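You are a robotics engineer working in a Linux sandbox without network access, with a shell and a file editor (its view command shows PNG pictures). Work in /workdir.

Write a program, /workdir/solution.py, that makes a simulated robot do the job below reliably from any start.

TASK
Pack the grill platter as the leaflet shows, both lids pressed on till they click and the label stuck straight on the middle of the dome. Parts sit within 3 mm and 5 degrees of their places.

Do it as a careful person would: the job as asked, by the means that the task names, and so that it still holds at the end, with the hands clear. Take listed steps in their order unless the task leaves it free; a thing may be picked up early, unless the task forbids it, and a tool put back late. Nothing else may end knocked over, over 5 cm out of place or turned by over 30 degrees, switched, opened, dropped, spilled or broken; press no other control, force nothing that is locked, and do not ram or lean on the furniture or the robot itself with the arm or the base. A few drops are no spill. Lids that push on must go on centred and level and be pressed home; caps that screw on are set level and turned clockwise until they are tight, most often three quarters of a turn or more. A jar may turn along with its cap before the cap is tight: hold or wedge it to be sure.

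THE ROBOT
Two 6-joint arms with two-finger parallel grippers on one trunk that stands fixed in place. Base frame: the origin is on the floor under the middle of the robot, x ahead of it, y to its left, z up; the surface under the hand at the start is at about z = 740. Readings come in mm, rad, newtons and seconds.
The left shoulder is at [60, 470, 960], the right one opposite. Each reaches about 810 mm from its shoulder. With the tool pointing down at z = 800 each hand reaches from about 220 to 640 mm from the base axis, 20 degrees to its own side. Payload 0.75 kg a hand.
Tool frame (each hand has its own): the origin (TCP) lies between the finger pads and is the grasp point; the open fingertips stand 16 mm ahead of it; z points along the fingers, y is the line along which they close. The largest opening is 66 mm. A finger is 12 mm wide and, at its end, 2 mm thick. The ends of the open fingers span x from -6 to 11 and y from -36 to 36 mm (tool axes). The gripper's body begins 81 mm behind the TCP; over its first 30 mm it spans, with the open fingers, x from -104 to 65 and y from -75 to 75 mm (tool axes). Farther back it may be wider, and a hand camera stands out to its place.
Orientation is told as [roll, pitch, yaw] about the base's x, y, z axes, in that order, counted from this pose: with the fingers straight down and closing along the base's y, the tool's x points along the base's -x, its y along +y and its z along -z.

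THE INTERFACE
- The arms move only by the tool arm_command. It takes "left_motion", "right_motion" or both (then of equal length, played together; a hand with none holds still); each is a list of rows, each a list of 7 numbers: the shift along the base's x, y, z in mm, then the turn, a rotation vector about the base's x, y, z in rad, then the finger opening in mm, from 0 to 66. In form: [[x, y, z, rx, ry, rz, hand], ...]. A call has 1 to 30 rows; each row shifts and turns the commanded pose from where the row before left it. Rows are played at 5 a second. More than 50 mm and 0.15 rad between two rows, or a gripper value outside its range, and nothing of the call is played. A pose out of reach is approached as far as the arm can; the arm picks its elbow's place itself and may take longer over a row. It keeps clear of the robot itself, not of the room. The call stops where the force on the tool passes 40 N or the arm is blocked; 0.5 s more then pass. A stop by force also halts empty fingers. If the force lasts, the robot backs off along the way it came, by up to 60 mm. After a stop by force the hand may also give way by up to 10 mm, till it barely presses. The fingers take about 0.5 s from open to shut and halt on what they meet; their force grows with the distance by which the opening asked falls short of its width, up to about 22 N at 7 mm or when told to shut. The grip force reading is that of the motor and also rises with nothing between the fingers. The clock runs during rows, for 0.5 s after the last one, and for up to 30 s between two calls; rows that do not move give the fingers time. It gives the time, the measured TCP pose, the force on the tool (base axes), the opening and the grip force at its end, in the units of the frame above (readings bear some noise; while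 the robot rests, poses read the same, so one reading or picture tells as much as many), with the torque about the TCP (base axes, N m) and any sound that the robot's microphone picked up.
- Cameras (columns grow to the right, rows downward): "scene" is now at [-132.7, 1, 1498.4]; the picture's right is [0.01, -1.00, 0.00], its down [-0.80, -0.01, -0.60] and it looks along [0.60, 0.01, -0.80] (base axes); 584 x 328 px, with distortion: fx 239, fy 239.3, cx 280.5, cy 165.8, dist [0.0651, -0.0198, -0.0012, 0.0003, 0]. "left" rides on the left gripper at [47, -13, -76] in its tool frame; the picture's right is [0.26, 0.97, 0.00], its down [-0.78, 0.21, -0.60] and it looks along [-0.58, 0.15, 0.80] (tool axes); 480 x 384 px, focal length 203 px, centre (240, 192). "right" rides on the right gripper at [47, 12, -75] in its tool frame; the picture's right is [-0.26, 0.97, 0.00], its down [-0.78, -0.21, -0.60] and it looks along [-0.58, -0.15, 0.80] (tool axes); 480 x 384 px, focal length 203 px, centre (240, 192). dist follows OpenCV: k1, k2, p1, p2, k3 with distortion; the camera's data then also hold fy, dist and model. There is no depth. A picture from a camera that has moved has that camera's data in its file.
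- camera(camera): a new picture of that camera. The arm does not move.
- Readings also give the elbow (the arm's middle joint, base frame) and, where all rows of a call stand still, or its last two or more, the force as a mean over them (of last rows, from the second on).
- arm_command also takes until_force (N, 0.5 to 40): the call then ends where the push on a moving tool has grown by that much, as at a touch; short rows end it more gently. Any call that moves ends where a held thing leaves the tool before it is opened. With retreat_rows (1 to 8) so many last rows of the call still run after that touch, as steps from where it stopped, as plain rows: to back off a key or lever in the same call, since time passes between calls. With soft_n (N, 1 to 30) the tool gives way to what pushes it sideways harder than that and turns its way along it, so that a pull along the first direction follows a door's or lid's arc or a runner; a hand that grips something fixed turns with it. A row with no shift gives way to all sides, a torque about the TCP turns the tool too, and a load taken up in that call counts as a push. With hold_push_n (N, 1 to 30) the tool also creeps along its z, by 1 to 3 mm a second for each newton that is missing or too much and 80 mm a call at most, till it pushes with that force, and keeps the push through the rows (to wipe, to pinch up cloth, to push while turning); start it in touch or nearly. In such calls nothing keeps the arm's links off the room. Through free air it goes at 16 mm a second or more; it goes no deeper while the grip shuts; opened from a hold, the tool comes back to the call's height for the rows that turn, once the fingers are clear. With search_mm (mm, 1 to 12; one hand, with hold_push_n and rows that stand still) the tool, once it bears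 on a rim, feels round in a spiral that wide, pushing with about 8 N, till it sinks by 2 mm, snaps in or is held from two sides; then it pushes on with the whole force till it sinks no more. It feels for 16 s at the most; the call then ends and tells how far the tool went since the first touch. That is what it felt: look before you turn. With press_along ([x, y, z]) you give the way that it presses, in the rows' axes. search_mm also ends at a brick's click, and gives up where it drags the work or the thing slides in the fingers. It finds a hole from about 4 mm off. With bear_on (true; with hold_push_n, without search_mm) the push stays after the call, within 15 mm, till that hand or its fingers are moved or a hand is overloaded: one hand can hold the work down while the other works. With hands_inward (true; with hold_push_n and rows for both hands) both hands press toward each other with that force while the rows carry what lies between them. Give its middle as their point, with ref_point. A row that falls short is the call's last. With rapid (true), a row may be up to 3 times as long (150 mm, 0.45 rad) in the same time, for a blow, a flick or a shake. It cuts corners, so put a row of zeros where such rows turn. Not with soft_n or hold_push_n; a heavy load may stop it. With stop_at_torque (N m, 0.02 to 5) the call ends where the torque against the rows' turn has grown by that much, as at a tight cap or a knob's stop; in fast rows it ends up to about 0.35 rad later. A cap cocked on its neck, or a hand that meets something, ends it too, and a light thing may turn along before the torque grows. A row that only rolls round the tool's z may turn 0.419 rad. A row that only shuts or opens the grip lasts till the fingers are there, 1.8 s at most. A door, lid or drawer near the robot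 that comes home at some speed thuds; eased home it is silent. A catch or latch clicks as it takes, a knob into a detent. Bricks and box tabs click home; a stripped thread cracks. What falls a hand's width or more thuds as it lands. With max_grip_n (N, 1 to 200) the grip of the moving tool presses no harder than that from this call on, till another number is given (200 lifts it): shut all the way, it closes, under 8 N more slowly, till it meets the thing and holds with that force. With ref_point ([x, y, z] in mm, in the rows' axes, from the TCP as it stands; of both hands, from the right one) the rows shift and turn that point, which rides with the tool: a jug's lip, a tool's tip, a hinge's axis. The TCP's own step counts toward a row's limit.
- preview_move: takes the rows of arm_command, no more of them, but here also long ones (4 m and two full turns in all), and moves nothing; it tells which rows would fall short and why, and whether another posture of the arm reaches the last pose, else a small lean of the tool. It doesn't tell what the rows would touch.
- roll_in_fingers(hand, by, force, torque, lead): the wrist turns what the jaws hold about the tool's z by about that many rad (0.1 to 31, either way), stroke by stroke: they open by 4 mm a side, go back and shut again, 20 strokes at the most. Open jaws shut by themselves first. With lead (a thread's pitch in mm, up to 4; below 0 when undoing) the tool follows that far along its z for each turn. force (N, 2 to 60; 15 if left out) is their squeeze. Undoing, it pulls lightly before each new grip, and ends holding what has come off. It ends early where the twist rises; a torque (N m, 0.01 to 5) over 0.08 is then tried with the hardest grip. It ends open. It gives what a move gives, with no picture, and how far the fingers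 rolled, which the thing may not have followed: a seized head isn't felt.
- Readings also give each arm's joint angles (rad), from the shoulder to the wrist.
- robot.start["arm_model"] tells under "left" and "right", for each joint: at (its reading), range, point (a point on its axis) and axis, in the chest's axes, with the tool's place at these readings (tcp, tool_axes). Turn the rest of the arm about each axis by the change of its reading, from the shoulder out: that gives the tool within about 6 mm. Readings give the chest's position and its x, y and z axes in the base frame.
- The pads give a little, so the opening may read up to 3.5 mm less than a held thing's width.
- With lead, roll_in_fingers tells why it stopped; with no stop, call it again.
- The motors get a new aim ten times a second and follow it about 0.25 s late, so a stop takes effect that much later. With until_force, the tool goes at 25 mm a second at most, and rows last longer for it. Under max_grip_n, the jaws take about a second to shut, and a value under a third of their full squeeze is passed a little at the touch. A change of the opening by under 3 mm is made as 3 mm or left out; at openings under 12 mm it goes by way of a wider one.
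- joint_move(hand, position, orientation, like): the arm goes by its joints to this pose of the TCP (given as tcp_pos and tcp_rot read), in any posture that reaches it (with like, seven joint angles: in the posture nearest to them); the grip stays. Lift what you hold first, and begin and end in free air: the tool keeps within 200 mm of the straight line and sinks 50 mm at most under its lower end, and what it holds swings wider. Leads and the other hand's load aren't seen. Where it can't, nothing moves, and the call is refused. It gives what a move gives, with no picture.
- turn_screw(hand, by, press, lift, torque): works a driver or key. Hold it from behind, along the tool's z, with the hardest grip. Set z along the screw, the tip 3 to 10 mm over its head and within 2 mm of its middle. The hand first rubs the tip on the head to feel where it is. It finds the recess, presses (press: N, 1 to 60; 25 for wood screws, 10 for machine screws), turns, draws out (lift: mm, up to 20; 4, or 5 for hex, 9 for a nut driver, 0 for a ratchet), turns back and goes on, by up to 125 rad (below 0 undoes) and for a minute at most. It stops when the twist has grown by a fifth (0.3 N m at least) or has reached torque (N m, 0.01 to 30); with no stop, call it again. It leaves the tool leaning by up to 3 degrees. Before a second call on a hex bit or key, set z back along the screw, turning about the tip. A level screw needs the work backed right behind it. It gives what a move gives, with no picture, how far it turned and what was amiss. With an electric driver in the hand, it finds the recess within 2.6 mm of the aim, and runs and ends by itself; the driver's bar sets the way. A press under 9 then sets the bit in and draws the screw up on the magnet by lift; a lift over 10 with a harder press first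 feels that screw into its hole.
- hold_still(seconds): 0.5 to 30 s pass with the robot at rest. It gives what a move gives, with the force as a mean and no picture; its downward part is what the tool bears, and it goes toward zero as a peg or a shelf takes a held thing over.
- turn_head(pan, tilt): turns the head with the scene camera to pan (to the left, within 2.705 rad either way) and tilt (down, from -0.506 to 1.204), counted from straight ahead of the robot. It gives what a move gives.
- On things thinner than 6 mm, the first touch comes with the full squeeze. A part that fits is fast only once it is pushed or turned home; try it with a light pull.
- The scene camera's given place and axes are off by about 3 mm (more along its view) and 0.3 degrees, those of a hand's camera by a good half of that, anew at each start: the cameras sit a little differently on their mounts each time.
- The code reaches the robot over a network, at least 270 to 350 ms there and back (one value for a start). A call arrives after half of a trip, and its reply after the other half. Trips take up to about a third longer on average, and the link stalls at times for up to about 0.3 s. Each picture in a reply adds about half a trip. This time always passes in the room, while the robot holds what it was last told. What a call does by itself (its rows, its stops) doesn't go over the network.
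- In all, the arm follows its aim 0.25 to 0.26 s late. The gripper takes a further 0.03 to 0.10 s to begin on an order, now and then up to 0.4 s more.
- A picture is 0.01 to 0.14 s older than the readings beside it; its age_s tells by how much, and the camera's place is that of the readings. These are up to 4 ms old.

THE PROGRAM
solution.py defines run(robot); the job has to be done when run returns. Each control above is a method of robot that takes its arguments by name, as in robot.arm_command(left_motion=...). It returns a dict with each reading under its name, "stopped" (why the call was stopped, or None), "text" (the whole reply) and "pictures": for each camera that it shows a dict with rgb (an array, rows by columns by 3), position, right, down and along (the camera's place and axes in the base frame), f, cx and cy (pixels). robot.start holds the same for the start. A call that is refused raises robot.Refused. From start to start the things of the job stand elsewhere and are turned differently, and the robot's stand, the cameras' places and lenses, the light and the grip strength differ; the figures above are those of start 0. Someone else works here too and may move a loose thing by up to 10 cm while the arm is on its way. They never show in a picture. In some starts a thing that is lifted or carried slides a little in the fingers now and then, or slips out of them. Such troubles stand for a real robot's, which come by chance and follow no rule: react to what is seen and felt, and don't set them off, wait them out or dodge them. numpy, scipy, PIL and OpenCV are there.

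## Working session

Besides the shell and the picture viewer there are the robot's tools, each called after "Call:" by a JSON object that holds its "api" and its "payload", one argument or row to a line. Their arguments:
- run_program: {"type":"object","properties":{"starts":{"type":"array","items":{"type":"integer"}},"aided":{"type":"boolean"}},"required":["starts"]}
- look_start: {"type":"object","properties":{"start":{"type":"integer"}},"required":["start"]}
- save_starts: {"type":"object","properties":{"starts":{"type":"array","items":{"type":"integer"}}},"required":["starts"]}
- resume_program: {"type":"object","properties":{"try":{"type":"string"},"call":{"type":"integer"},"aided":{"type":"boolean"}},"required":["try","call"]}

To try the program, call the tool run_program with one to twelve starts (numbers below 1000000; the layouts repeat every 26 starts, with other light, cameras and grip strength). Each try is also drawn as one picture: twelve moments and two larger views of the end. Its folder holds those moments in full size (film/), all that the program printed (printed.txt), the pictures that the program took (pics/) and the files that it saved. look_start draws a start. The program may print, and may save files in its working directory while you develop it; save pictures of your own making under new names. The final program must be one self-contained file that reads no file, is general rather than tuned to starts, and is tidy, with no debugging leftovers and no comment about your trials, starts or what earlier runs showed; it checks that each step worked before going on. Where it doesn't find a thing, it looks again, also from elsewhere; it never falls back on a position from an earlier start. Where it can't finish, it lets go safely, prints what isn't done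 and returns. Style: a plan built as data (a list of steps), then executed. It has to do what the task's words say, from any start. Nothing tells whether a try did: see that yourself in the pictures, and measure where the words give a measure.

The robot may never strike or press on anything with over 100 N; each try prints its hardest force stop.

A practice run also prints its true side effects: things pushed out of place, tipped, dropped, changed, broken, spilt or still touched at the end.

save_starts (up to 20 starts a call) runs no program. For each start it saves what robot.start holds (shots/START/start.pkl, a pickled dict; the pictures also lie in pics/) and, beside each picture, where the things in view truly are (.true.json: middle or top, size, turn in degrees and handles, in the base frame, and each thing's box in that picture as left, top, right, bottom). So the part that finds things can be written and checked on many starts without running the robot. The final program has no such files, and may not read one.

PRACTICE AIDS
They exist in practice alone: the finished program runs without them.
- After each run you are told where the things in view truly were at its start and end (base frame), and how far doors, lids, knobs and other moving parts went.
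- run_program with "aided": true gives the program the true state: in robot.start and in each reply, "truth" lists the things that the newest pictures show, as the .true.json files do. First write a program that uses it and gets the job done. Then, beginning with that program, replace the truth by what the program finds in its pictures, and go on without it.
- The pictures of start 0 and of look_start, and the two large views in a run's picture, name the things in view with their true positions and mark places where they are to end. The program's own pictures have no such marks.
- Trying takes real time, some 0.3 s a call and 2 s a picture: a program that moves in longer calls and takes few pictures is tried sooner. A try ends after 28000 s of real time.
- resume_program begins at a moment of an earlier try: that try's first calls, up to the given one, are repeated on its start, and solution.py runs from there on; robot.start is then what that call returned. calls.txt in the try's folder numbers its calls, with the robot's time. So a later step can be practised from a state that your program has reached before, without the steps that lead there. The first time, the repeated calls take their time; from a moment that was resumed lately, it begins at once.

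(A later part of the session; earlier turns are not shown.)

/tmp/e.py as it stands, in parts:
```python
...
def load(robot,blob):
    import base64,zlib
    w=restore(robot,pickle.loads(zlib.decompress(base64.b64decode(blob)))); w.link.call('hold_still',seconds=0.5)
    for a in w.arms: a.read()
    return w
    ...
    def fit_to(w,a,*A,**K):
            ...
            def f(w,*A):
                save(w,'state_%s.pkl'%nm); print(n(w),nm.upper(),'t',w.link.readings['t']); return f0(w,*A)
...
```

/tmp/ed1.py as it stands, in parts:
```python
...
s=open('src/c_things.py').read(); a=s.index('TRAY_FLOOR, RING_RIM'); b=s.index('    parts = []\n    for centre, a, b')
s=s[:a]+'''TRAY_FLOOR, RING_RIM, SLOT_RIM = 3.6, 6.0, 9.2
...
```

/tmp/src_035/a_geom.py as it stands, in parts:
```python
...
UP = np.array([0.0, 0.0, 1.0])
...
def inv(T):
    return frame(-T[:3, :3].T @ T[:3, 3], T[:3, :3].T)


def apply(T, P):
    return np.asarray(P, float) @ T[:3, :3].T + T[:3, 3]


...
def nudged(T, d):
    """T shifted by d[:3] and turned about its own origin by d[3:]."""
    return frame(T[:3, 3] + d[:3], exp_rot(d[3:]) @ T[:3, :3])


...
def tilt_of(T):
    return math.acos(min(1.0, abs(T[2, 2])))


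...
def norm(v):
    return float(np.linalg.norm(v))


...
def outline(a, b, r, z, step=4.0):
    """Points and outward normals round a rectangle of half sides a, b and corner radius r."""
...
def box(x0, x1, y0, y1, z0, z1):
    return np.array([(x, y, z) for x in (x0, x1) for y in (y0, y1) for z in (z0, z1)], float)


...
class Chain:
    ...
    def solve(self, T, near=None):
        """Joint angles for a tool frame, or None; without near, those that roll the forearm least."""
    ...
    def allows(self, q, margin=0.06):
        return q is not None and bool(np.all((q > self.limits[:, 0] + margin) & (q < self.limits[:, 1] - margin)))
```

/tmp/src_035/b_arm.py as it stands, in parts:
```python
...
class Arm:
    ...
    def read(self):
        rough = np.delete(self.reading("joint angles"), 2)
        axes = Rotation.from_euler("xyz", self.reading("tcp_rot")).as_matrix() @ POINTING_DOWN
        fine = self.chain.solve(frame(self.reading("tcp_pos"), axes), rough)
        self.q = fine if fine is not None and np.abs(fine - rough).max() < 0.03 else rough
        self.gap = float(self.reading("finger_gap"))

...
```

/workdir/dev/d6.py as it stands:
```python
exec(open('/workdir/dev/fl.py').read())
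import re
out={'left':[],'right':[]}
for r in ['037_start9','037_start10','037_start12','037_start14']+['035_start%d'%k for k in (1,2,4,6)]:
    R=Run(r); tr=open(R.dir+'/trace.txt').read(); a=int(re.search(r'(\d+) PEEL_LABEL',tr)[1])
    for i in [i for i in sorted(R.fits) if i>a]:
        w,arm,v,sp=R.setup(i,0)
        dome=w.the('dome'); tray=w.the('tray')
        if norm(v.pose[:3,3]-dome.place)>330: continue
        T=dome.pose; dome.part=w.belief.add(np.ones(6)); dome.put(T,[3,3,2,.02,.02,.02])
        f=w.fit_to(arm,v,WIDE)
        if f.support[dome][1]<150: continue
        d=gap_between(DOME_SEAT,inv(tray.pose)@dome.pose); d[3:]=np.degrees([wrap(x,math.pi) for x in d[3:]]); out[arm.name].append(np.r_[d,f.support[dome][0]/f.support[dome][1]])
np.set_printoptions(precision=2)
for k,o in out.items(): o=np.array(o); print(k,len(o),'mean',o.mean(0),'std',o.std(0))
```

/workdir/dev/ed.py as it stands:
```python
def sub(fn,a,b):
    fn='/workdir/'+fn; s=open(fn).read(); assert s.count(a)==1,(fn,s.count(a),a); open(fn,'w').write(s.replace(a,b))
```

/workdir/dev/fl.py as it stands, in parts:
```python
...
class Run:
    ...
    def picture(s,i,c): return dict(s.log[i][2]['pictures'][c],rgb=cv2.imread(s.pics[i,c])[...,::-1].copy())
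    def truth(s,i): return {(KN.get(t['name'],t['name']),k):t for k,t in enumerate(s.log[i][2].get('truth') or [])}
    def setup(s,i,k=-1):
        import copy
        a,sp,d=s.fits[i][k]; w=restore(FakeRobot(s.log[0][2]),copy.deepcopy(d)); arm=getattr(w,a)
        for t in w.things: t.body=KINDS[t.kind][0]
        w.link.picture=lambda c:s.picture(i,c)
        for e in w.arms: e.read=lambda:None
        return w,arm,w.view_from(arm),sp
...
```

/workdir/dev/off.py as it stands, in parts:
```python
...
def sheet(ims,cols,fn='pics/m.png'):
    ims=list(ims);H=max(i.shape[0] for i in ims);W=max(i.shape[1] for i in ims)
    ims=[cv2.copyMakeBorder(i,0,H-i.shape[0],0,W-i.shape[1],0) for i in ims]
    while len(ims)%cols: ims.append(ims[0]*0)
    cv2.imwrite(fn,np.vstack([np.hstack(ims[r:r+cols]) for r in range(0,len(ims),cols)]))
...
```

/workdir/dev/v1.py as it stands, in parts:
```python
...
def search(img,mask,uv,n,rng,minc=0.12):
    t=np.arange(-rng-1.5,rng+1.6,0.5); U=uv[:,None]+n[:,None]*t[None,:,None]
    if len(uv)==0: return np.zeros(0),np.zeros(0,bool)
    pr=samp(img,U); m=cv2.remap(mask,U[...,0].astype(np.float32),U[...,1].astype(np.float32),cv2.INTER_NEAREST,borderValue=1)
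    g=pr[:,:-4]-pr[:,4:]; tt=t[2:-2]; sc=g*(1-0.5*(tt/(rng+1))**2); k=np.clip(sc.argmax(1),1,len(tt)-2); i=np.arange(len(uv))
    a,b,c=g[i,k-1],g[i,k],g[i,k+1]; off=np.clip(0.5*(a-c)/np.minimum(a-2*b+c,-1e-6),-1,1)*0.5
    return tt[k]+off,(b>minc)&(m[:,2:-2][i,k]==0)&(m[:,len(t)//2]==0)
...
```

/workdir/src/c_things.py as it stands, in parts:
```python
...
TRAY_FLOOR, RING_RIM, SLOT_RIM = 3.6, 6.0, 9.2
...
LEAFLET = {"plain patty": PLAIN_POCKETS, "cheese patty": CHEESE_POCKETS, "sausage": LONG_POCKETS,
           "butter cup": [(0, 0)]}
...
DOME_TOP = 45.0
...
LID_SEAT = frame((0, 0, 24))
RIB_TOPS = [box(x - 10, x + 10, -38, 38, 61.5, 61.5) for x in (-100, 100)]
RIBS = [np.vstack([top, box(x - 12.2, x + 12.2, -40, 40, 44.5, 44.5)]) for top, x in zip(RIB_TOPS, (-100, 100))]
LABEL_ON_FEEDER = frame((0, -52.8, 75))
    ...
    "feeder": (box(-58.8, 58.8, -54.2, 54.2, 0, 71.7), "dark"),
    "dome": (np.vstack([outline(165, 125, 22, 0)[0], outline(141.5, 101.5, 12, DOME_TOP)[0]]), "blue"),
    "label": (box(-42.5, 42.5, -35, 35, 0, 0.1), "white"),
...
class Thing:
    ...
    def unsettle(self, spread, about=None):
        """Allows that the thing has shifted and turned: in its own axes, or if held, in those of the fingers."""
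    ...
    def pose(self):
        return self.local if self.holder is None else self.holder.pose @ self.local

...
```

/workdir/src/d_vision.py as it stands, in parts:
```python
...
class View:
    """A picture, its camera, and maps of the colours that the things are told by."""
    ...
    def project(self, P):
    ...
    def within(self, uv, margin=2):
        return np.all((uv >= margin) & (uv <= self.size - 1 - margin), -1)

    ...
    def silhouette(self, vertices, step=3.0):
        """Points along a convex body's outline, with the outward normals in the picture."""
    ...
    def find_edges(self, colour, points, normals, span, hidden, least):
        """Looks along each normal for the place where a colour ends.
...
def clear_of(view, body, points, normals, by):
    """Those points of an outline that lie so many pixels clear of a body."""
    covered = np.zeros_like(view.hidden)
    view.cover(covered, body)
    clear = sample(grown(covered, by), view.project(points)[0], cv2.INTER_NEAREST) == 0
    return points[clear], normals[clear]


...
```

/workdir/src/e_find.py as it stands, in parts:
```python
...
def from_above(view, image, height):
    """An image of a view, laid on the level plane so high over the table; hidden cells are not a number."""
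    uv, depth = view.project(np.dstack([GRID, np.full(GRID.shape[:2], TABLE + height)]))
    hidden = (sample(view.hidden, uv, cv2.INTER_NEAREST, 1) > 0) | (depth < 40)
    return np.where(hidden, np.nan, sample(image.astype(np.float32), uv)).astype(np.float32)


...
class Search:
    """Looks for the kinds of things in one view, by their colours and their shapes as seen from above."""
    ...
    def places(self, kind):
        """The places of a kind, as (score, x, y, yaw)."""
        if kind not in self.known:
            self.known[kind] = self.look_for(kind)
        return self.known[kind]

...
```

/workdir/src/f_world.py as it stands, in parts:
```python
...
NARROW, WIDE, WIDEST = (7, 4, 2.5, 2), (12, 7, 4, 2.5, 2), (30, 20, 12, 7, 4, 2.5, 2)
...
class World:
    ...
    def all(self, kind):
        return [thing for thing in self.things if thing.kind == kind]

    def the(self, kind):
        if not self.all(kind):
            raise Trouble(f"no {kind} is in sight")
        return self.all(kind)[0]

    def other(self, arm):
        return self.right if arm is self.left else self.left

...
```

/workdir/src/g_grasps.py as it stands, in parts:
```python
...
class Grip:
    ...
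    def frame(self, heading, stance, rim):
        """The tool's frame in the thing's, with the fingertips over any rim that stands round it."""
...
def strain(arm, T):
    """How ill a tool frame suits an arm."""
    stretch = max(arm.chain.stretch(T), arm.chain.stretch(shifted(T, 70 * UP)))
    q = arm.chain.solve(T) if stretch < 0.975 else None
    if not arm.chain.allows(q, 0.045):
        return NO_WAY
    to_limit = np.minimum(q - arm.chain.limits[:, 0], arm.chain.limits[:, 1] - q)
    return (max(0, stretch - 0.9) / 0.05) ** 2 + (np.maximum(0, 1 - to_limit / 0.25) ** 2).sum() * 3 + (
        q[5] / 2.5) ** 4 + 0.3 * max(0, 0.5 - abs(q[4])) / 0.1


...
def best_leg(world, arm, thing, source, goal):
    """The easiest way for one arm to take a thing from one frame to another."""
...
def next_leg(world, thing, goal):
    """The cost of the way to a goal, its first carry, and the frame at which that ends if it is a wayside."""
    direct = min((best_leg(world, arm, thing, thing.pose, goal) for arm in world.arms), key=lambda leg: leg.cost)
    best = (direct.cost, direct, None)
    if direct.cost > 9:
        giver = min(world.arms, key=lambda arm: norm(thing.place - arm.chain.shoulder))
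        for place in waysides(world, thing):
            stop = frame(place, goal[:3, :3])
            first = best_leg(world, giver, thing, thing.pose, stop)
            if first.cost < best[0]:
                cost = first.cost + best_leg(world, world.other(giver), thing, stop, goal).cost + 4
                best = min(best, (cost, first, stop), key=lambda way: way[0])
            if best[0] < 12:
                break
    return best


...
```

View /workdir/pics/m.png

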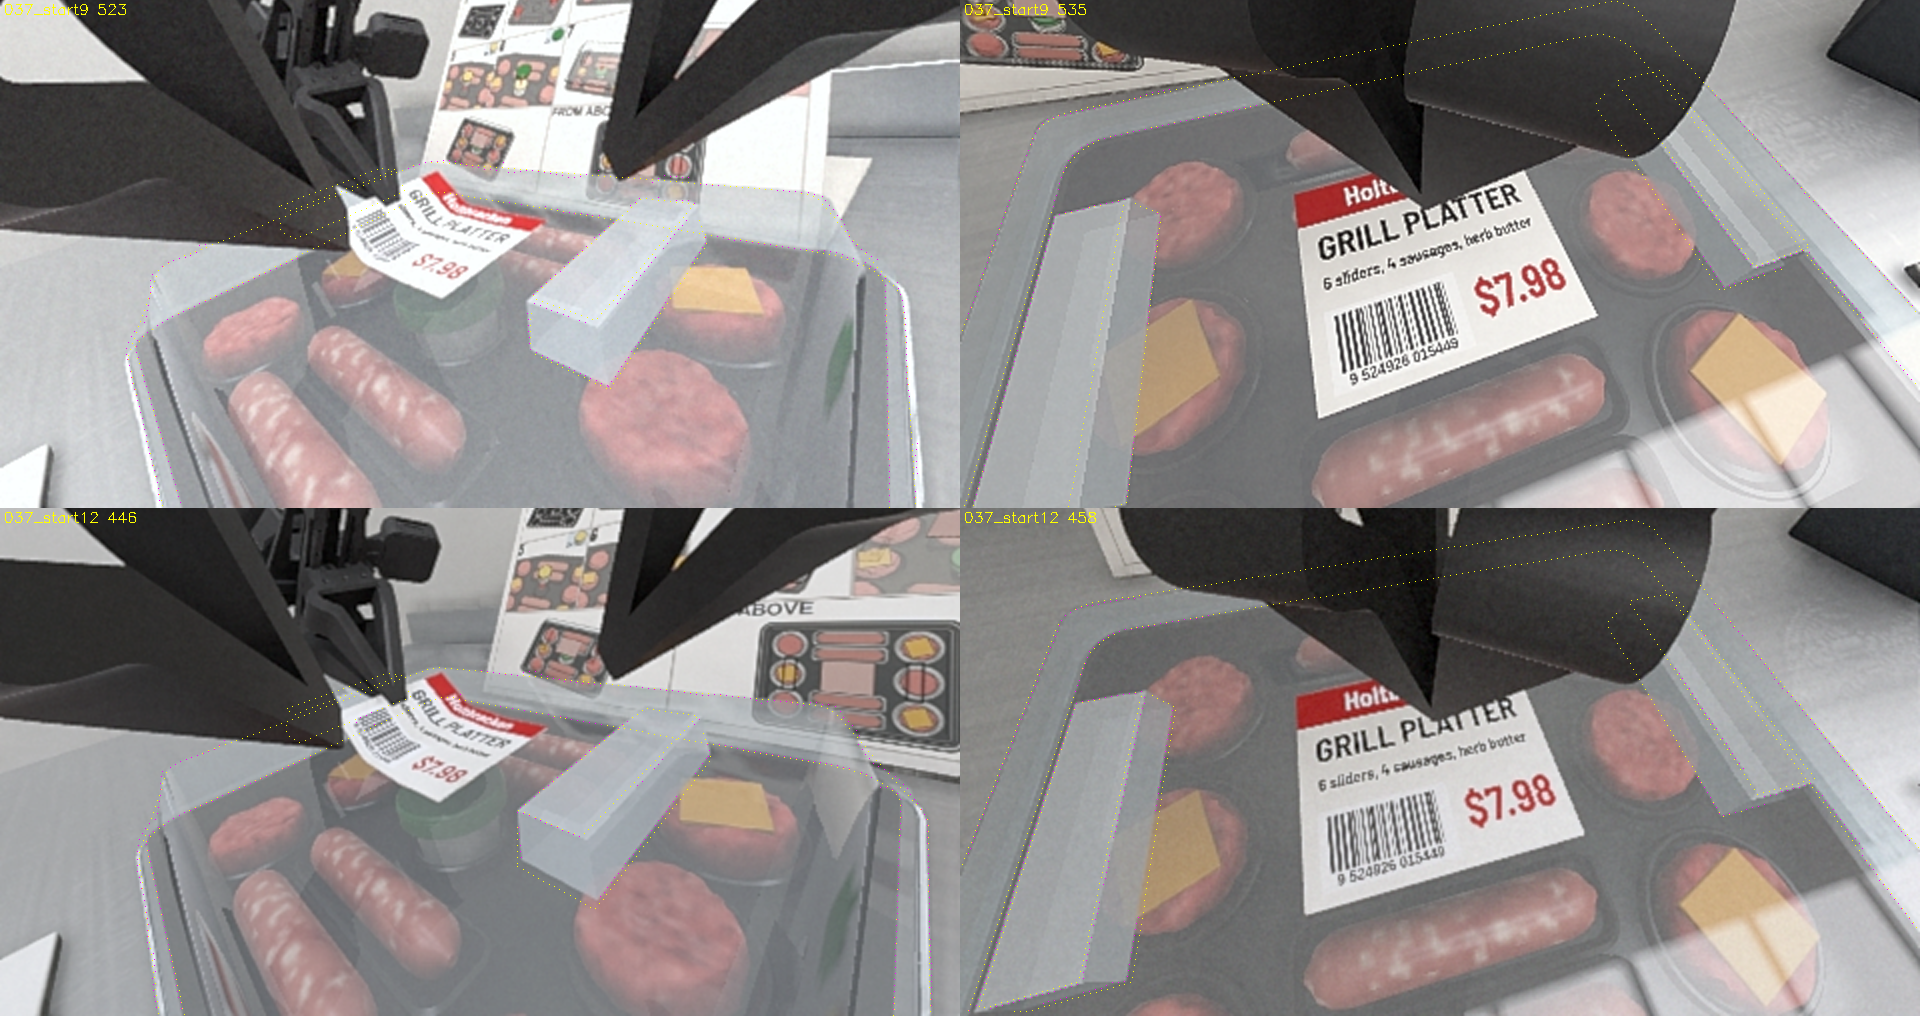

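```bash
cd /workdir && cat > dev/d8.py <<'E'
exec(open('/workdir/dev/fl.py').read())
np.set_printoptions(formatter={'float':lambda v:'%6.2f'%v})
D=pickle.load(open('/tmp/dome_views.pkl','rb')); V=[]
for r,i,a,d,T in D:
    v=View.__new__(View); v.__dict__.update(d); V.append([r,i,a,v,T,np.zeros(6)])
# cx wt lt z1 wb lb z0 | a1 b1 zt | a0 b0
p=np.array([100,10.5,38,61,12,39.5,44.5,141.5,101.5,45,165,125.])
def groups(v,T,span):
    cx,wt,lt,z1,wb,lb,z0,a1,b1,zt,a0,b0=p
    for k in(1,-1):
        top=box(k*cx-wt,k*cx+wt,-lt,lt,z1,z1); rib=np.vstack([top,box(k*cx-wb,k*cx+wb,-lb,lb,z0,z0)])
        yield 'light',k,*v.silhouette(apply(T,top))
        yield 'light',k,*clear_of(v,apply(T,top),*v.silhouette(apply(T,rib)),span+2)
    yield 'blue',0,*v.silhouette(apply(T,np.vstack([outline(a0,b0,22,0)[0],outline(a1,b1,12,zt)[0]])))
PR=np.diag(1/np.array([.8,.8,.8,.005,.005,.005])**2)
for span in (5,4,3,2,2):
    E=[]
    for e in V:
        r,i,a,v,T0,x=e; T=nudged(T0,x); Js,rs=[],[]
        for col,k,P,n in groups(v,T,span):
            if not len(P): continue
            ok=v.within(v.project(P)[0]); P,n=P[ok],n[ok]
            if len(P)<5: continue
            px,op,seen=v.find_edges(col,P,n,span,v.hidden,0.08)
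            if seen.sum()<5: continue
            P,n,px=P[seen],n[seen],px[seen]; L=apply(inv(T),P); uv,dep=v.project(P)
            g=[((v.project(apply(T,L+u*.1))[0]-uv)*n).sum(1)*10 for u in np.eye(3)]; G=np.array(g).T@T[:3,:3].T
            J=np.zeros((len(P),18)); J[:,12:15]=G; J[:,15:]=np.cross(P-T[:3,3],G)
            if k:
                t=(L[:,2]-p[6])/(p[3]-p[6]); sx=(L[:,0]-k*p[0])/(p[1]*t+p[4]*(1-t)); sy=L[:,1]/(p[2]*t+p[5]*(1-t))
                J[:,:7]=np.c_[g[0]*k,g[0]*sx*t,g[1]*sy*t,g[2]*t,g[0]*sx*(1-t),g[1]*sy*(1-t),g[2]*(1-t)]
            else:
                t=L[:,2]/p[9]; sx=L[:,0]/(p[7]*t+p[10]*(1-t)); sy=L[:,1]/(p[8]*t+p[11]*(1-t))
                J[:,7:12]=np.c_[g[0]*sx*t,g[1]*sy*t,g[2]*t,g[0]*sx*(1-t),g[1]*sy*(1-t)]
            Js.append(J); rs.append(((px-uv)*n).sum(1))
        if Js: E.append([e,np.vstack(Js),np.concatenate(rs),np.zeros(6)])
    d=np.zeros(12)
    for _ in range(6):
        H=np.eye(12)*.3; b=np.zeros(12); S=[]
        for q in E:
            e,J,r,dx=q; w=.3/(0.6**2+(r-J@np.r_[d,dx])**2); A=J.T@(J*w[:,None]); c=J.T@(w*r); C=np.linalg.inv(A[12:,12:]+PR); c[12:]-=PR@e[5]
            H+=A[:12,:12]-A[:12,12:]@C@A[12:,:12]; b+=c[:12]-A[:12,12:]@C@c[12:]; S.append((C,c,A))
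        d=np.linalg.solve(H,b)
        for q,(C,c,A) in zip(E,S): q[3]=C@(c[12:]-A[12:,:12]@d)
    for q in E: q[0][5]=q[0][5]+q[3]
    p+=d; res=np.concatenate([q[2]-q[1]@np.r_[d,q[3]] for q in E]); print(span,p,len(res),np.median(np.abs(res)).round(2))
for a in('left','right'):
    X=np.array([e[5]*[1,1,1,57,57,57] for e in V if e[2]==a]); print(a,X.mean(0),X.std(0))
E
python3 dev/d8.py
```

```text
5 [100.13  10.97  38.98  59.43  11.90  39.85  44.01 143.07 103.03  42.21 165.98 124.91] 13325 0.27
4 [100.24  11.04  39.09  59.29  11.95  39.95  43.98 143.08 102.92  42.24 166.43 124.91] 13474 0.21
3 [100.26  11.06  39.10  59.27  11.97  39.99  43.96 143.06 102.87  42.28 166.60 124.93] 13612 0.22
2 [100.25  11.06  39.11  59.28  11.97  40.03  43.98 142.94 102.77  42.38 166.69 124.93] 13727 0.21
2 [100.27  11.07  39.12  59.25  11.98  40.03  43.94 142.83 102.67  42.45 166.76 124.92] 13738 0.21
left [  0.36   0.62  -0.18  -0.20  -0.09   0.08] [  0.45   0.81   0.69   0.48   0.19   0.31]
right [  0.08   0.33   0.75  -0.04   0.22  -0.09] [  0.35   0.34   0.18   0.13   0.13   0.13]
```

```bash
cd /workdir && python3 - <<'E'
exec(open('dev/ed.py').read())
sub('src/c_things.py','box(x - 10, x + 10, -38, 38, 61.5, 61.5) for x in (-100, 100)]','box(x - 11, x + 11, -39.1, 39.1, 59.3, 59.3) for x in (-100.2, 100.2)]')
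sub('src/c_things.py','box(x - 12.2, x + 12.2, -40, 40, 44.5, 44.5)]) for top, x in zip(RIB_TOPS, (-100, 100))]','box(x - 12, x + 12, -40, 40, 44, 44)]) for top, x in zip(RIB_TOPS, (-100.2, 100.2))]')
sub('src/c_things.py','''(np.vstack([outline(165, 125, 22, 0)[0], outline(141.5, 101.5, 12, DOME_TOP)[0]]), "blue"),''','''(np.vstack([outline(166.3, 125, 22, 0)[0], outline(143, 102.8, 12, 42.3)[0], DOME_TOP * UP]), "blue"),''')
E
python3 dev/d6.py
cat > dev/d9.py <<'E'
# replay the dome's looks from the pick on; compare dome-tray with the truth
exec(open('/workdir/dev/fl.py').read())
import re
for r in ['037_start9','037_start10','037_start12','037_start14','037_start15']:
    R=Run(r); tr=open(R.dir+'/trace.txt').read(); c=int(re.search(r'(\d+) SET dome',tr)[1]); p=int(re.search(r'(\d+) PICK left dome',tr)[1])
    for i in [i for i in sorted(R.fits) if p<i<=c+3]:
        w,arm,v,sp=R.setup(i,0); dome=w.the('dome'); tray=w.the('tray')
        dome.unsettle([2,1,2,.02,.03,.02]); f=w.fit_to(arm,v,WIDE)
        t={k[0]:x for k,x in R.truth(i).items()}
        if 'tray' in t and 'dome' in t: print(r,i,f.support[dome],'est',dome.place-tray.place,'%.1f'%np.degrees(tilt_of(dome.pose)),'true',np.array(t['dome']['centre'])-t['tray']['centre']-[0,0,18],t['dome']['tilt'])
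E
python3 dev/d9.py
```

```text
left 55 mean [-0.92  0.44  0.32  0.24  0.02  0.22  0.73] std [0.86 0.85 0.89 0.27 0.53 0.39 0.09]
right 15 mean [ 0.06 -0.09  0.35 -0.3  -0.3  -0.14  0.76] std [0.37 0.53 0.67 0.16 0.36 0.17 0.03]
037_start9 415 (172, 196) est [-75.7 357.1   0.6] 0.9 true [-74.0 357.0   0.0] 0
037_start9 417 (171, 224) est [-76.9 355.9   0.8] 0.7 true [-74.0 357.0   0.0] 0
037_start9 423 (137, 185) est [-85.3 357.5  25.7] 3.6 true [-79.0 359.0  34.0] 0
037_start9 425 (105, 121) est [  0.8   2.7  67.5] 1.2 true [  1.0   2.0  69.0] 2
037_start9 427 (121, 121) est [  0.3  -0.4  32.5] 0.7 true [  0.0  -1.0  36.0] 2
037_start9 434 (185, 186) est [ -0.1   0.2  17.8] 0.7 true [  0.0   0.0  19.0] 0
037_start9 436 (307, 377) est [  0.3   1.1  18.5] 0.1 true [  0.0   0.0  19.0] 0
037_start10 413 (169, 195) est [-36.3 376.7  -2.0] 0.8 true [-35.0 376.0   0.0] 0
037_start10 415 (192, 217) est [-36.9 377.0  -2.2] 0.3 true [-35.0 376.0   0.0] 0
037_start10 419 (168, 187) est [-37.5 375.2  29.1] 1.1 true [-37.0 376.0  33.0] 0
037_start10 421 (113, 126) est [ -4.7  -2.3  67.4] 5.7 true [ -1.0  -2.0  70.0] 5
037_start10 423 (182, 200) est [ -1.6  -1.7  35.2] 3.3 true [  0.0  -2.0  36.0] 3
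037_start10 425 (183, 202) est [  0.7  -1.8  35.5] 3.0 true [  3.0  -2.0  36.0] 3
037_start10 432 (183, 183) est [  0.5  -0.1  18.7] 0.8 true [  0.0   0.0  19.0] 0
037_start10 434 (272, 340) est [  0.6   1.0  18.8] 0.4 true [  0.0   0.0  19.0] 0
037_start12 334 (159, 199) est [-71.0 353.1   0.1] 0.5 true [-71.0 354.0   0.0] 0
037_start12 336 (162, 213) est [-71.6 354.5  -2.0] 0.9 true [-71.0 354.0   0.0] 0
037_start12 341 (145, 176) est [-72.2 357.5  26.9] 2.5 true [-72.0 355.0  33.0] 0
037_start12 343 (186, 197) est [  0.7  -0.5  61.3] 1.2 true [  0.0  -2.0  63.0] 1
037_start12 345 (195, 195) est [  2.7  -1.0  30.8] 0.9 true [  2.0  -2.0  33.0] 1
037_start12 347 (195, 196) est [  0.2  -1.9  31.5] 0.4 true [  0.0  -3.0  33.0] 1
037_start12 351 (179, 181) est [ -0.1  -0.3  17.8] 0.9 true [  0.0   0.0  19.0] 0
037_start12 353 (345, 405) est [  0.4   0.8  19.1] 0.1 true [  0.0   0.0  19.0] 0
037_start14 377 (164, 198) est [ -8.8 323.8  -2.8] 0.3 true [ -9.0 326.0   0.0] 0
037_start14 379 (176, 216) est [ -8.8 323.6  -3.1] 0.5 true [ -9.0 326.0   0.0] 0
037_start14 385 (49, 100) est [ -9.1 323.6  26.0] 2.0 true [-10.0 326.0  34.0] 0
037_start14 387 (124, 126) est [ -5.3   0.5  65.9] 1.6 true [ -4.0   0.0  67.0] 2
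037_start14 389 (126, 127) est [ -2.0  -1.0  36.8] 1.0 true [ -2.0  -1.0  38.0] 1
037_start14 398 (187, 199) est [ -0.3  -0.1  19.7] 0.8 true [  0.0   0.0  19.0] 0
037_start14 400 (154, 191) est [  0.8   0.3  18.5] 0.1 true [  0.0   0.0  19.0] 0
037_start15 384 (183, 204) est [-63.1 333.7  -1.9] 0.3 true [-60.0 335.0   0.0] 0
037_start15 386 (194, 220) est [-63.1 333.7  -2.3] 0.5 true [-60.0 335.0   0.0] 0
037_start15 390 (154, 184) est [-60.6 336.5  31.0] 3.9 true [-58.0 336.0  35.0] 0
037_start15 392 (110, 118) est [ -2.9  -0.1  65.7] 4.6 true [  0.0   0.0  67.0] 5
037_start15 394 (117, 118) est [ -0.8  -1.3  35.5] 3.5 true [  1.0  -1.0  37.0] 3
037_start15 404 (180, 187) est [  2.7  -0.1  18.7] 1.6 true [  4.0  -1.0  22.0] 2
037_start15 406 (293, 414) est [  2.4  -1.0  21.2] 1.7 true [  4.0  -1.0  22.0] 2
```

```bash
cd /workdir && cat > dev/d10.py <<'E'
exec(open('/workdir/dev/fl.py').read())
import re
ims=[]
for r in ['037_start14','037_start15']:
    R=Run(r); tr=open(R.dir+'/trace.txt').read(); c=int(re.search(r'(\d+) SET dome',tr)[1])
    for i,cam in [k for k in sorted(R.pics) if k[1]=='scene' and k[0]>c][:2]:
        v=View(R.picture(i,cam)); s=Search(v); t={k[0]:x for k,x in R.truth(i).items()}
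        print(r,i,t['tray']['centre'],{k:np.round(s.places(k),2).tolist() for k in('tray','cup lid','dome')},len(s.places('patty')),len(s.places('sausage')))
        row=[np.nan_to_num(from_above(v,m,20))[::-1,::-1][50:170,150:350] for m in (v.rgb/255.,)]
        a=[row[0][...,::-1]]+[np.repeat(np.nan_to_num(from_above(v,m,20))[::-1,::-1][50:170,150:350,None],3,2) for m in(s.brightness*.8,s.meat,v.maps['green'])]
        ims+=[cv2.resize((np.clip(x,0,1)*255).astype(np.uint8),None,fx=2,fy=2) for x in a]
sheet(ims,4)
E
sed -i 's/(sample(view.hidden, uv, cv2.INTER_NEAREST, 1) > 0) | (depth < 40)/&/' src/e_find.py
sed -i 's/row=\[np.nan_to_num(from_above(v,m,20))\[::-1,::-1\]\[50:170,150:350\] for m in (v.rgb\/255.,)\]/row=[np.dstack([np.nan_to_num(from_above(v,v.rgb[...,k]\/255.,20))[::-1,::-1][50:170,150:350] for k in range(3)])]/' dev/d10.py; python3 dev/d10.py
```

```text
037_start14 459 [517.0, 59.0, 753.0] {'tray': [[0.51, 386.68, 827.62, 0.33]], 'cup lid': [], 'dome': []} 2 1
037_start14 463 [517.0, 59.0, 753.0] {'tray': [], 'cup lid': [[0.6, 546.28, 70.7, 0.0]], 'dome': []} 2 1
037_start15 411 [523.0, 202.0, 753.0] {'tray': [], 'cup lid': [[0.8, 546.49, 220.8, 0.0]], 'dome': []} 3 0
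037_start15 413 [523.0, 202.0, 753.0] {'tray': [], 'cup lid': [[0.8, 543.14, 218.58, 0.0]], 'dome': []} 4 0
```

View /workdir/pics/m.png

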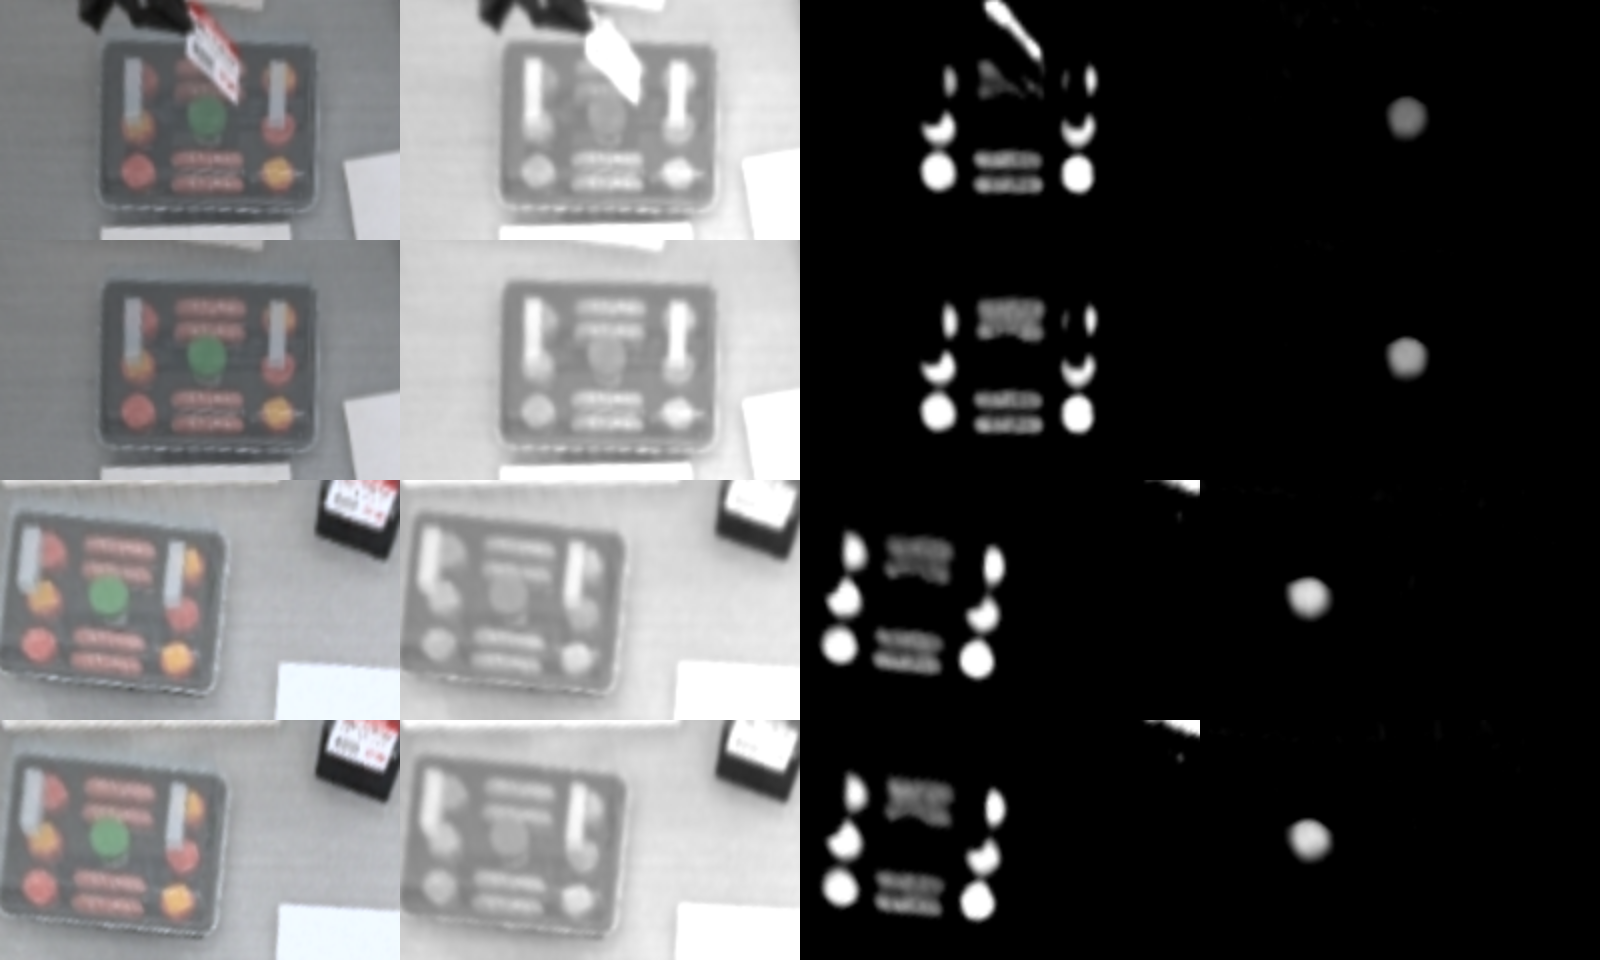

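```bash
cd /workdir && cat dev/t13.py; cat dev/p1.py; grep -n -e TROUBLE -e PICK runs/037_start13/trace.txt | head -30; python3 - <<'E'
import pickle
log=pickle.load(open('/workdir/runs/037_start13/log.pkl','rb'))
print(log[0][2]['arm_model']['right']['range'])
for i,(n,kw,r) in enumerate(log):
    if n=='joint_move': print(i,kw,r.get('text','')[:200] if isinstance(r,dict) else r)
E
```

```text
exec(open('dev/off.py').read()); exec(open('dev/w1.py').read())
import json
def alltruth(s):
    out=[]
    for c in('scene','left','right'):
        for t in json.load(open(f'shots/{s}/pics/000_{c}.true.json'))['things']:
            if t['centre'] not in [o['centre'] for o in out]: out.append(t)
    def mid(ks,name,z):
        P=[t for t in out if t['name'] in ks]
        if name not in [t['name'] for t in out]:
            c=np.mean([t['centre'] for t in P],0); out.append(dict(name=name,centre=list(c),yaw=P[0]['yaw'],foot_top_z=[740,748]))
    mid(('plain patty','cheese-topped patty'),'patty board',8); mid(('beef sausage',),'sausage board',8)
    return out
if __name__=='__main__':
  for s in map(int,sys.argv[1:]):
    st=pickle.load(open(f'shots/{s}/start.pkl','rb')); w=World(FakeRobot(st)); truth_things(w,alltruth(s)); tray=w.the('tray'); t0=time.time(); out=[]
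    steps=[('plain patty',p) for p in((-105,70),(-105,-70),(105,0))]+[('cheese patty',p) for p in((-105,0),(105,70),(105,-70))]+[('sausage',p) for p in LONG_POCKETS]+[('butter cup',(0,0)),('cup lid',(0,0))]
    for kind,p in steps:
        c=[t for t in w.all(kind) if t.pocket is None]
        if not c: out.append('none'); continue
        th=min(c,key=lambda t:norm(t.place-w.left.chain.shoulder)); goal=tray.pose@frame([*p,TRAY_FLOOR+(28 if kind=='cup lid' else 0)]); o=kind[:2]+':'
        for k in range(3):
            cost,leg,stop=next_leg(w,th,goal)
            if kind=='cup lid' and cost>7:
                c,a,T,sh=best_drag(w,th,goal); o+='(%.0f)'%cost
                if c<min(cost,500): o+='drag %s %.0f/%.0f %s '%(a.name[0],np.degrees(tilt_of(T)),c,sh[:2].round()); th.put(shifted(th.pose,sh),RESTING); continue
            if cost>=NO_WAY: o+='FAIL'; break
            o+='%s%.0f/%.0f'%(leg.arm.name[0],np.degrees(tilt_of(leg.grasp)),leg.cost)+('' if stop is None else '>%d>'%(stop[2,3]-740))+('t' if leg.turn and 'patty' in kind else '')
            th.put((goal if stop is None else stop)@frame(R=rot_z(leg.turn)),RESTING)
            if stop is None: break
        th.pocket=p; out.append(o)
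    print(s,'%.0fs'%(time.time()-t0),' '.join(out))
exec(open('/workdir/dev/fl.py').read())
for r in ('037_start7','037_start16'):
    R=Run(r); w=restore(FakeRobot(R.log[0][2]),pickle.load(open(R.dir+'/state11.pkl','rb')))
    print(w.left.chain.limits.T, w.left.chain.upper,w.left.chain.fore,w.left.chain.hand)
    for t in w.things:
        if t not in w.contents(): print(' ',t.kind,t.place.round(),round(np.degrees(yaw_of(t.pose))))
    th=w.the('butter cup'); goal=w.the('tray').pose@frame((0,0,TRAY_FLOOR))
    print('direct',[best_leg(w,a,th,th.pose,goal).cost for a in w.arms],[norm(th.place[:2]-a.chain.shoulder[:2]) for a in w.arms],[norm(goal[:2,3]-a.chain.shoulder[:2]) for a in w.arms])
    for p in waysides(w,th):
        stop=frame(p,goal[:3,:3]); print(p,[(round(best_leg(w,a,th,th.pose,stop).cost,1),round(best_leg(w,w.other(a),th,stop,goal).cost,1)) for a in w.arms])
24:15 PICK left plain patty [361.9 -112.8 748.0] tilt 27 stretch 0.930
31:TROUBLE the plain patty didn't come between the fingers
33:31 PICK left plain patty [361.6 -110.7 748.0] tilt 27 stretch 0.926
54:53 PICK right plain patty [365.5 -195.0 748.0] tilt 0 stretch 0.679
72:77 PICK left plain patty [348.2 -105.9 748.0] tilt 27 stretch 0.923
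90:98 PICK right plain patty [367.1 -279.0 748.0] tilt 44 stretch 0.413
100:123 PICK right plain patty [364.0 -279.7 748.0] tilt 44 stretch 0.409
109:144 PICK right plain patty [364.9 -279.6 748.0] tilt 44 stretch 0.409
119:166 PICK right plain patty [364.8 -279.0 748.0] tilt 44 stretch 0.409
127:186 PICK right plain patty [362.3 -279.9 748.0] tilt 44 stretch 0.404
[[-3.05433, 3.05433], [-1.81514, 1.22173], [0.0, 0.0], [0.03491, 3.10669], [-3.05433, 3.05433], [-1.8326, 2.19911], [-3.05433, 3.05433]]
101 {'hand': 'right', 'position': [435.22288605371824, -354.84857904717114, 893.3763368694214], 'orientation': [-0.4195143752108986, -0.7274809280047809, 1.081183679326268], 'like': [0.18599987421505235, -0.0027583311249301627, 0.0, 2.4498364582399534, -1.1446574561935026, -0.2431005173187994, 0.49316970933964543]} t: 271.1
left_tcp_pos: [268.0, 466.3, 1059.0]
left_tcp_rot: [-0.004, -0.314, -0.164]
left_contact_force: [0.2, 0.9, -1.1]
left_moment: [-0.02, -0.01, -0.01]
left_finger_gap: 57.4
left_gripper_force: 0
114 {'hand': 'right', 'position': [604.870607726932, -91.282999261943, 838.0790066717256], 'orientation': [-0.3635958436109501, -0.753336538785518, 1.1071920662517052], 'like': [0.609614212108834, 0.8068021501826098, 0.0, 1.288778595690941, -0.032883180775535426, 0.22547586403338749, -0.3235518365694773]} 
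134 {'hand': 'right', 'position': [597.2138918009506, -103.39839253546282, 840.9646124941175], 'orientation': [-0.3719877852305339, -0.7366391385492238, 1.1081234353859717], 'like': [0.6036388811482654, 0.7623555202921316, 0.0, 1.3593780865004645, -0.07480597473964606, 0.2113387465592225, -0.29306394330394725]} 
156 {'hand': 'right', 'position': [597.6806656458314, -110.20446217537057, 843.8462432165584], 'orientation': [-0.3845147374149666, -0.7389175923405922, 1.1019725984722644], 'like': [0.598076919949805, 0.745870395933999, 0.0, 1.384441423928583, -0.13821412120476642, 0.19757363470309117, -0.22954452123793717]} 
177 {'hand': 'right', 'position': [595.7811254648519, -97.43790040127963, 841.3547947419305], 'orientation': [-0.36145418833840975, -0.736825288378121, 1.1057803549277576], 'like': [0.6116640111879866, 0.7689046307495491, 0.0, 1.3428146032742672, -0.05949651742380509, 0.22484171874540143, -0.30092046493157415]} 
198 {'hand': 'right', 'position': [596.5377501470183, -104.37976518673457, 843.3096848839061], 'orientation': [-0.3698945137389429, -0.741032798980802, 1.1026438363406894], 'like': [0.6030190572763628, 0.7541791909516474, 0.0, 1.3680769459298001, -0.07659009684995038, 0.20780461902229874, -0.2863697051688617]} 
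207 {'hand': 'right', 'position': [441.37604219514924, -450.4804886595863, 934.1714086946895], 'orientation': [-0.5345467071014561, -0.5581897852709288, 0.7631741055785964], 'like': [0.12222665798936813, -0.15849580845244568, 0.0, 2.396522815450934, -0.7075644866370189, 0.21049911166091578, 0.1591197456765808]} t: 502.9
left_tcp_pos: [267.9, 466.0, 1059.6]
left_tcp_rot: [-0.002, -0.318, -0.164]
left_contact_force: [-0.7, 0.7, -0.4]
left_moment: [-0.01, 0.0, 0.05]
left_finger_gap: 57.4
left_gripper_force: 0.0
```

```bash
cd /workdir && python3 - <<'E'
exec(open('dev/ed.py').read())
sub('src/g_grasps.py','''    """How ill a tool frame suits an arm."""''','''    """How ill a tool frame suits an arm; the wrist has to stay bent downward, clear of its straight posture."""''')
sub('src/g_grasps.py','''    if not arm.chain.allows(q, 0.045):''','''    if not arm.chain.allows(q, 0.045) or q[4] < 0.22:''')
sub('src/g_grasps.py','0.3 * max(0, 0.5 - abs(q[4])) / 0.1','3 * max(0, 0.5 - q[4])')
sub('src/g_grasps.py','''                cost = first.cost + best_leg(world, world.other(giver), thing, stop, goal).cost + 4
''','''                cost = first.cost + min(best_leg(world, arm, thing, stop, goal).cost for arm in world.arms) + 4
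''')
s=open('dev/t13.py').read()
a=s.index("    steps=[");b=s.index("        for k in range(3):")
s=s[:a]+'''    steps=[(k,p) for k in LEAFLET for p in LEAFLET[k]]+[('cup lid',(0,0))]; done=[]
    for kind,p in steps:
        c=[t for t in w.all(kind) if t not in done]
        if not c: out.append('none'); continue
        th=min(c,key=lambda t:norm(t.place-w.left.chain.shoulder)); goal=tray.pose@frame([*p,TRAY_FLOOR+(24 if kind=='cup lid' else 0)]); o=kind[:2]+':'
'''+s[b:].replace('th.pocket=p','done.append(th)')
open('dev/t13.py','w').write(s)
E
export OMP_NUM_THREADS=1 OPENBLAS_NUM_THREADS=1
(python3 dev/t13.py $(seq 0 12) > /tmp/a.txt &  python3 dev/t13.py $(seq 13 25) > /tmp/b.txt; wait); cat /tmp/a.txt /tmp/b.txt
```

```text
0 3s pl:l8/0 pl:l32/3 pl:r0/0>8>l15/0 ch:l21/1 ch:l37/4 ch:r0/0>8>l15/0 sa:l11/4 sa:l7/2 sa:l7/1 sa:l0/1 bu:l37/3 cu:(1000)drag l 41/7 [-90.0   0.0] l27/4
1 3s pl:l15/1 pl:l37/7 pl:r0/0>8>l15/0 ch:l27/2 ch:l47/8 ch:r37/8t sa:l11/4 sa:l7/2 sa:l7/1 sa:l0/1 bu:l32/3 cu:(14)drag r 37/6 [-85.0  31.0] l32/4
2 2s pl:l15/1 pl:l32/7t pl:r0/0>8>l15/0 ch:l32/3 ch:r0/0>8>l21/1 ch:r37/8t sa:l7/3 sa:l7/2 sa:l8/1 sa:l0/1 bu:l41/6 cu:(8)drag l 41/5 [-90.0   0.0] l27/3
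3 2s pl:l15/1 pl:l37/5 pl:r0/0>8>l21/1 ch:l27/2 ch:l44/6 ch:r37/8t sa:l22/6 sa:l7/2 sa:l11/2 sa:l0/1 bu:l37/5 cu:(20)drag r 37/7 [-90.0   0.0] l37/5
4 3s pl:l37/4 pl:r15/1>3>l15/1 pl:r27/3 ch:r15/1>3>l15/1 ch:r37/9t ch:r15/1 sa:l22/5 sa:l7/2 sa:l17/2 sa:l0/1 bu:r47/8 cu:(8)r44/8
5 3s pl:l8/0 pl:l32/3 pl:r0/0>8>l15/1 ch:l21/1 ch:l37/4 ch:r32/6t sa:l22/4 sa:l7/2 sa:l11/1 sa:l0/1 bu:l37/3 cu:(13)drag r 37/6 [-90.0   0.0] l32/5
6 3s pl:l8/0 pl:l32/4 pl:r0/0>8>l15/0 ch:l21/1 ch:l37/4 ch:r37/8t sa:l7/2 sa:l7/2 sa:l0/1 sa:l0/1 bu:l32/2 cu:(1000)drag r 47/9 [-69.0  58.0] l37/6
7 3s pl:l8/0 pl:l32/4 pl:r0/0>8>l15/0 ch:l21/1 ch:l37/4 ch:r37/8t sa:l7/2 sa:l7/2 sa:l0/1 sa:l0/1 bu:l41/6 cu:(11)drag r 41/6 [-85.0  31.0] l21/3
8 3s pl:l15/1 pl:l32/6t pl:r0/0>8>l15/0 ch:l27/2 ch:l44/7 ch:r41/8 sa:l7/3 sa:l7/2 sa:l8/1 sa:l0/1 bu:l32/3 cu:(1000)drag r 37/9 [-85.0  31.0] l32/4
9 2s pl:l15/0 pl:l37/4 pl:r0/0>8>l15/0 ch:l27/2 ch:l41/5 ch:r37/7t sa:l11/4 sa:l7/2 sa:l11/1 sa:l0/1 bu:l37/4 cu:(1000)drag r 47/9 [-90.0   0.0] l37/5
10 2s pl:l8/0 pl:l32/3 pl:l44/7 ch:l21/1 ch:l37/4 ch:r37/6 sa:l7/3 sa:l7/2 sa:l8/1 sa:l0/1 bu:l32/3 cu:(16)drag r 37/6 [-85.0  31.0] l27/4
11 2s pl:r8/0>3>l32/3 pl:r8/0>3>l27/4 pl:r21/1 ch:r8/0>3>l32/3 ch:r32/3 ch:r8/0 sa:l37/22 sa:l8/2 sa:l33/7 sa:l15/2 bu:r37/4 cu:r37/6
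12 3s pl:l8/0 pl:l32/3 pl:l44/7 ch:l21/1 ch:l37/4 ch:r0/0>8>l15/0 sa:l11/3 sa:l7/2 sa:l7/1 sa:l0/1 bu:l27/2 cu:(13)drag r 41/6 [-90.0   0.0] l27/3
13 3s pl:l27/2 pl:r0/0>8>l27/2 pl:r0/0>8>l27/2 ch:l37/5 ch:r0/0>8>l37/4 ch:r32/6 sa:l20/10 sa:l7/2 sa:l22/4 sa:l0/1 bu:r21/1>8>l15/0 cu:(15)r41/9>8>l15/2
14 1s pl:r8/0>3>l27/2 pl:r8/0>3>l27/3 pl:r21/2 ch:r8/0>3>l27/2 ch:r32/4 ch:r8/0 sa:l35/15 sa:l11/2 sa:l28/6 sa:l8/1 bu:r41/5 cu:r41/7
15 3s pl:l15/1 pl:l37/7t pl:r0/0>8>l15/0 ch:l27/2 ch:l47/8 ch:r41/8 sa:l17/5 sa:l7/2 sa:l11/1 sa:l0/1 bu:l37/4 cu:(12)drag r 37/5 [-85.0  31.0] l32/4
16 3s pl:l15/1 pl:l37/6 pl:r0/0>8>l15/0 ch:l27/2 ch:l44/7 ch:r37/6 sa:l22/4 sa:l7/2 sa:l11/1 sa:l0/1 bu:l32/3 cu:(13)drag r 37/7 [-85.0  31.0] l37/5
17 1s pl:l0/0 pl:l21/2 pl:l41/5 ch:l15/0 ch:l32/2 ch:r37/8t sa:l7/2 sa:l7/2 sa:l0/1 sa:l0/1 bu:l27/2 cu:l37/6
18 2s pl:l15/1 pl:l37/4 pl:r0/0>8>l15/1 ch:l21/2 ch:l41/6 ch:r37/8t sa:l22/4 sa:l7/2 sa:l11/1 sa:l0/1 bu:l37/5 cu:(13)drag r 37/6 [-90.0   0.0] l32/4
19 3s pl:l15/0 pl:l32/4 pl:r0/0>8>l15/0 ch:l21/1 ch:l37/5 ch:r32/6t sa:l11/3 sa:l7/2 sa:l8/1 sa:l0/1 bu:l32/3 cu:(13)drag r 37/5 [-85.0  31.0] l27/4
20 3s pl:l8/0 pl:l27/2 pl:l41/6 ch:l15/1 ch:l32/3 ch:r37/6 sa:l7/3 sa:l7/2 sa:l8/1 sa:l0/1 bu:l37/4 cu:(12)drag r 32/5 [-85.0  31.0] l32/4
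21 4s pl:l27/2 pl:r0/0>8>l27/2 pl:r27/4 ch:l37/4 ch:r0/0>8>l41/5 ch:r15/1 sa:l28/7 sa:l7/2 sa:l17/3 sa:l0/1 bu:r0/0>8>l15/0 cu:(9)r47/9
22 3s pl:l0/0 pl:l21/2 pl:l41/5 ch:l15/0 ch:l32/2 ch:r37/7 sa:l7/3 sa:l7/2 sa:l8/1 sa:l0/1 bu:l37/4 cu:(19)drag r 41/7 [-90.0   0.0] l32/5
23 2s pl:l8/0 pl:l27/3 pl:l47/8 ch:l21/1 ch:l37/4 ch:r41/8 sa:l22/4 sa:l7/2 sa:l7/1 sa:l0/1 bu:l32/2 cu:(1000)drag r 41/11 [-90.0   0.0] l37/5
24 2s pl:l8/0 pl:l32/3 pl:r0/0>8>l15/1 ch:l15/1 ch:l37/4 ch:r37/7t sa:l7/3 sa:l7/2 sa:l8/1 sa:l0/1 bu:l27/2 cu:(9)drag r 21/3 [-45.0  78.0] l21/3
25 2s pl:l8/0 pl:l32/3 pl:r0/0>8>l15/1 ch:l21/1 ch:l37/4 ch:r41/7 sa:l11/3 sa:l7/2 sa:l7/1 sa:l0/1 bu:l32/2 cu:(10)drag r 37/5 [-90.0   0.0] l27/3
```

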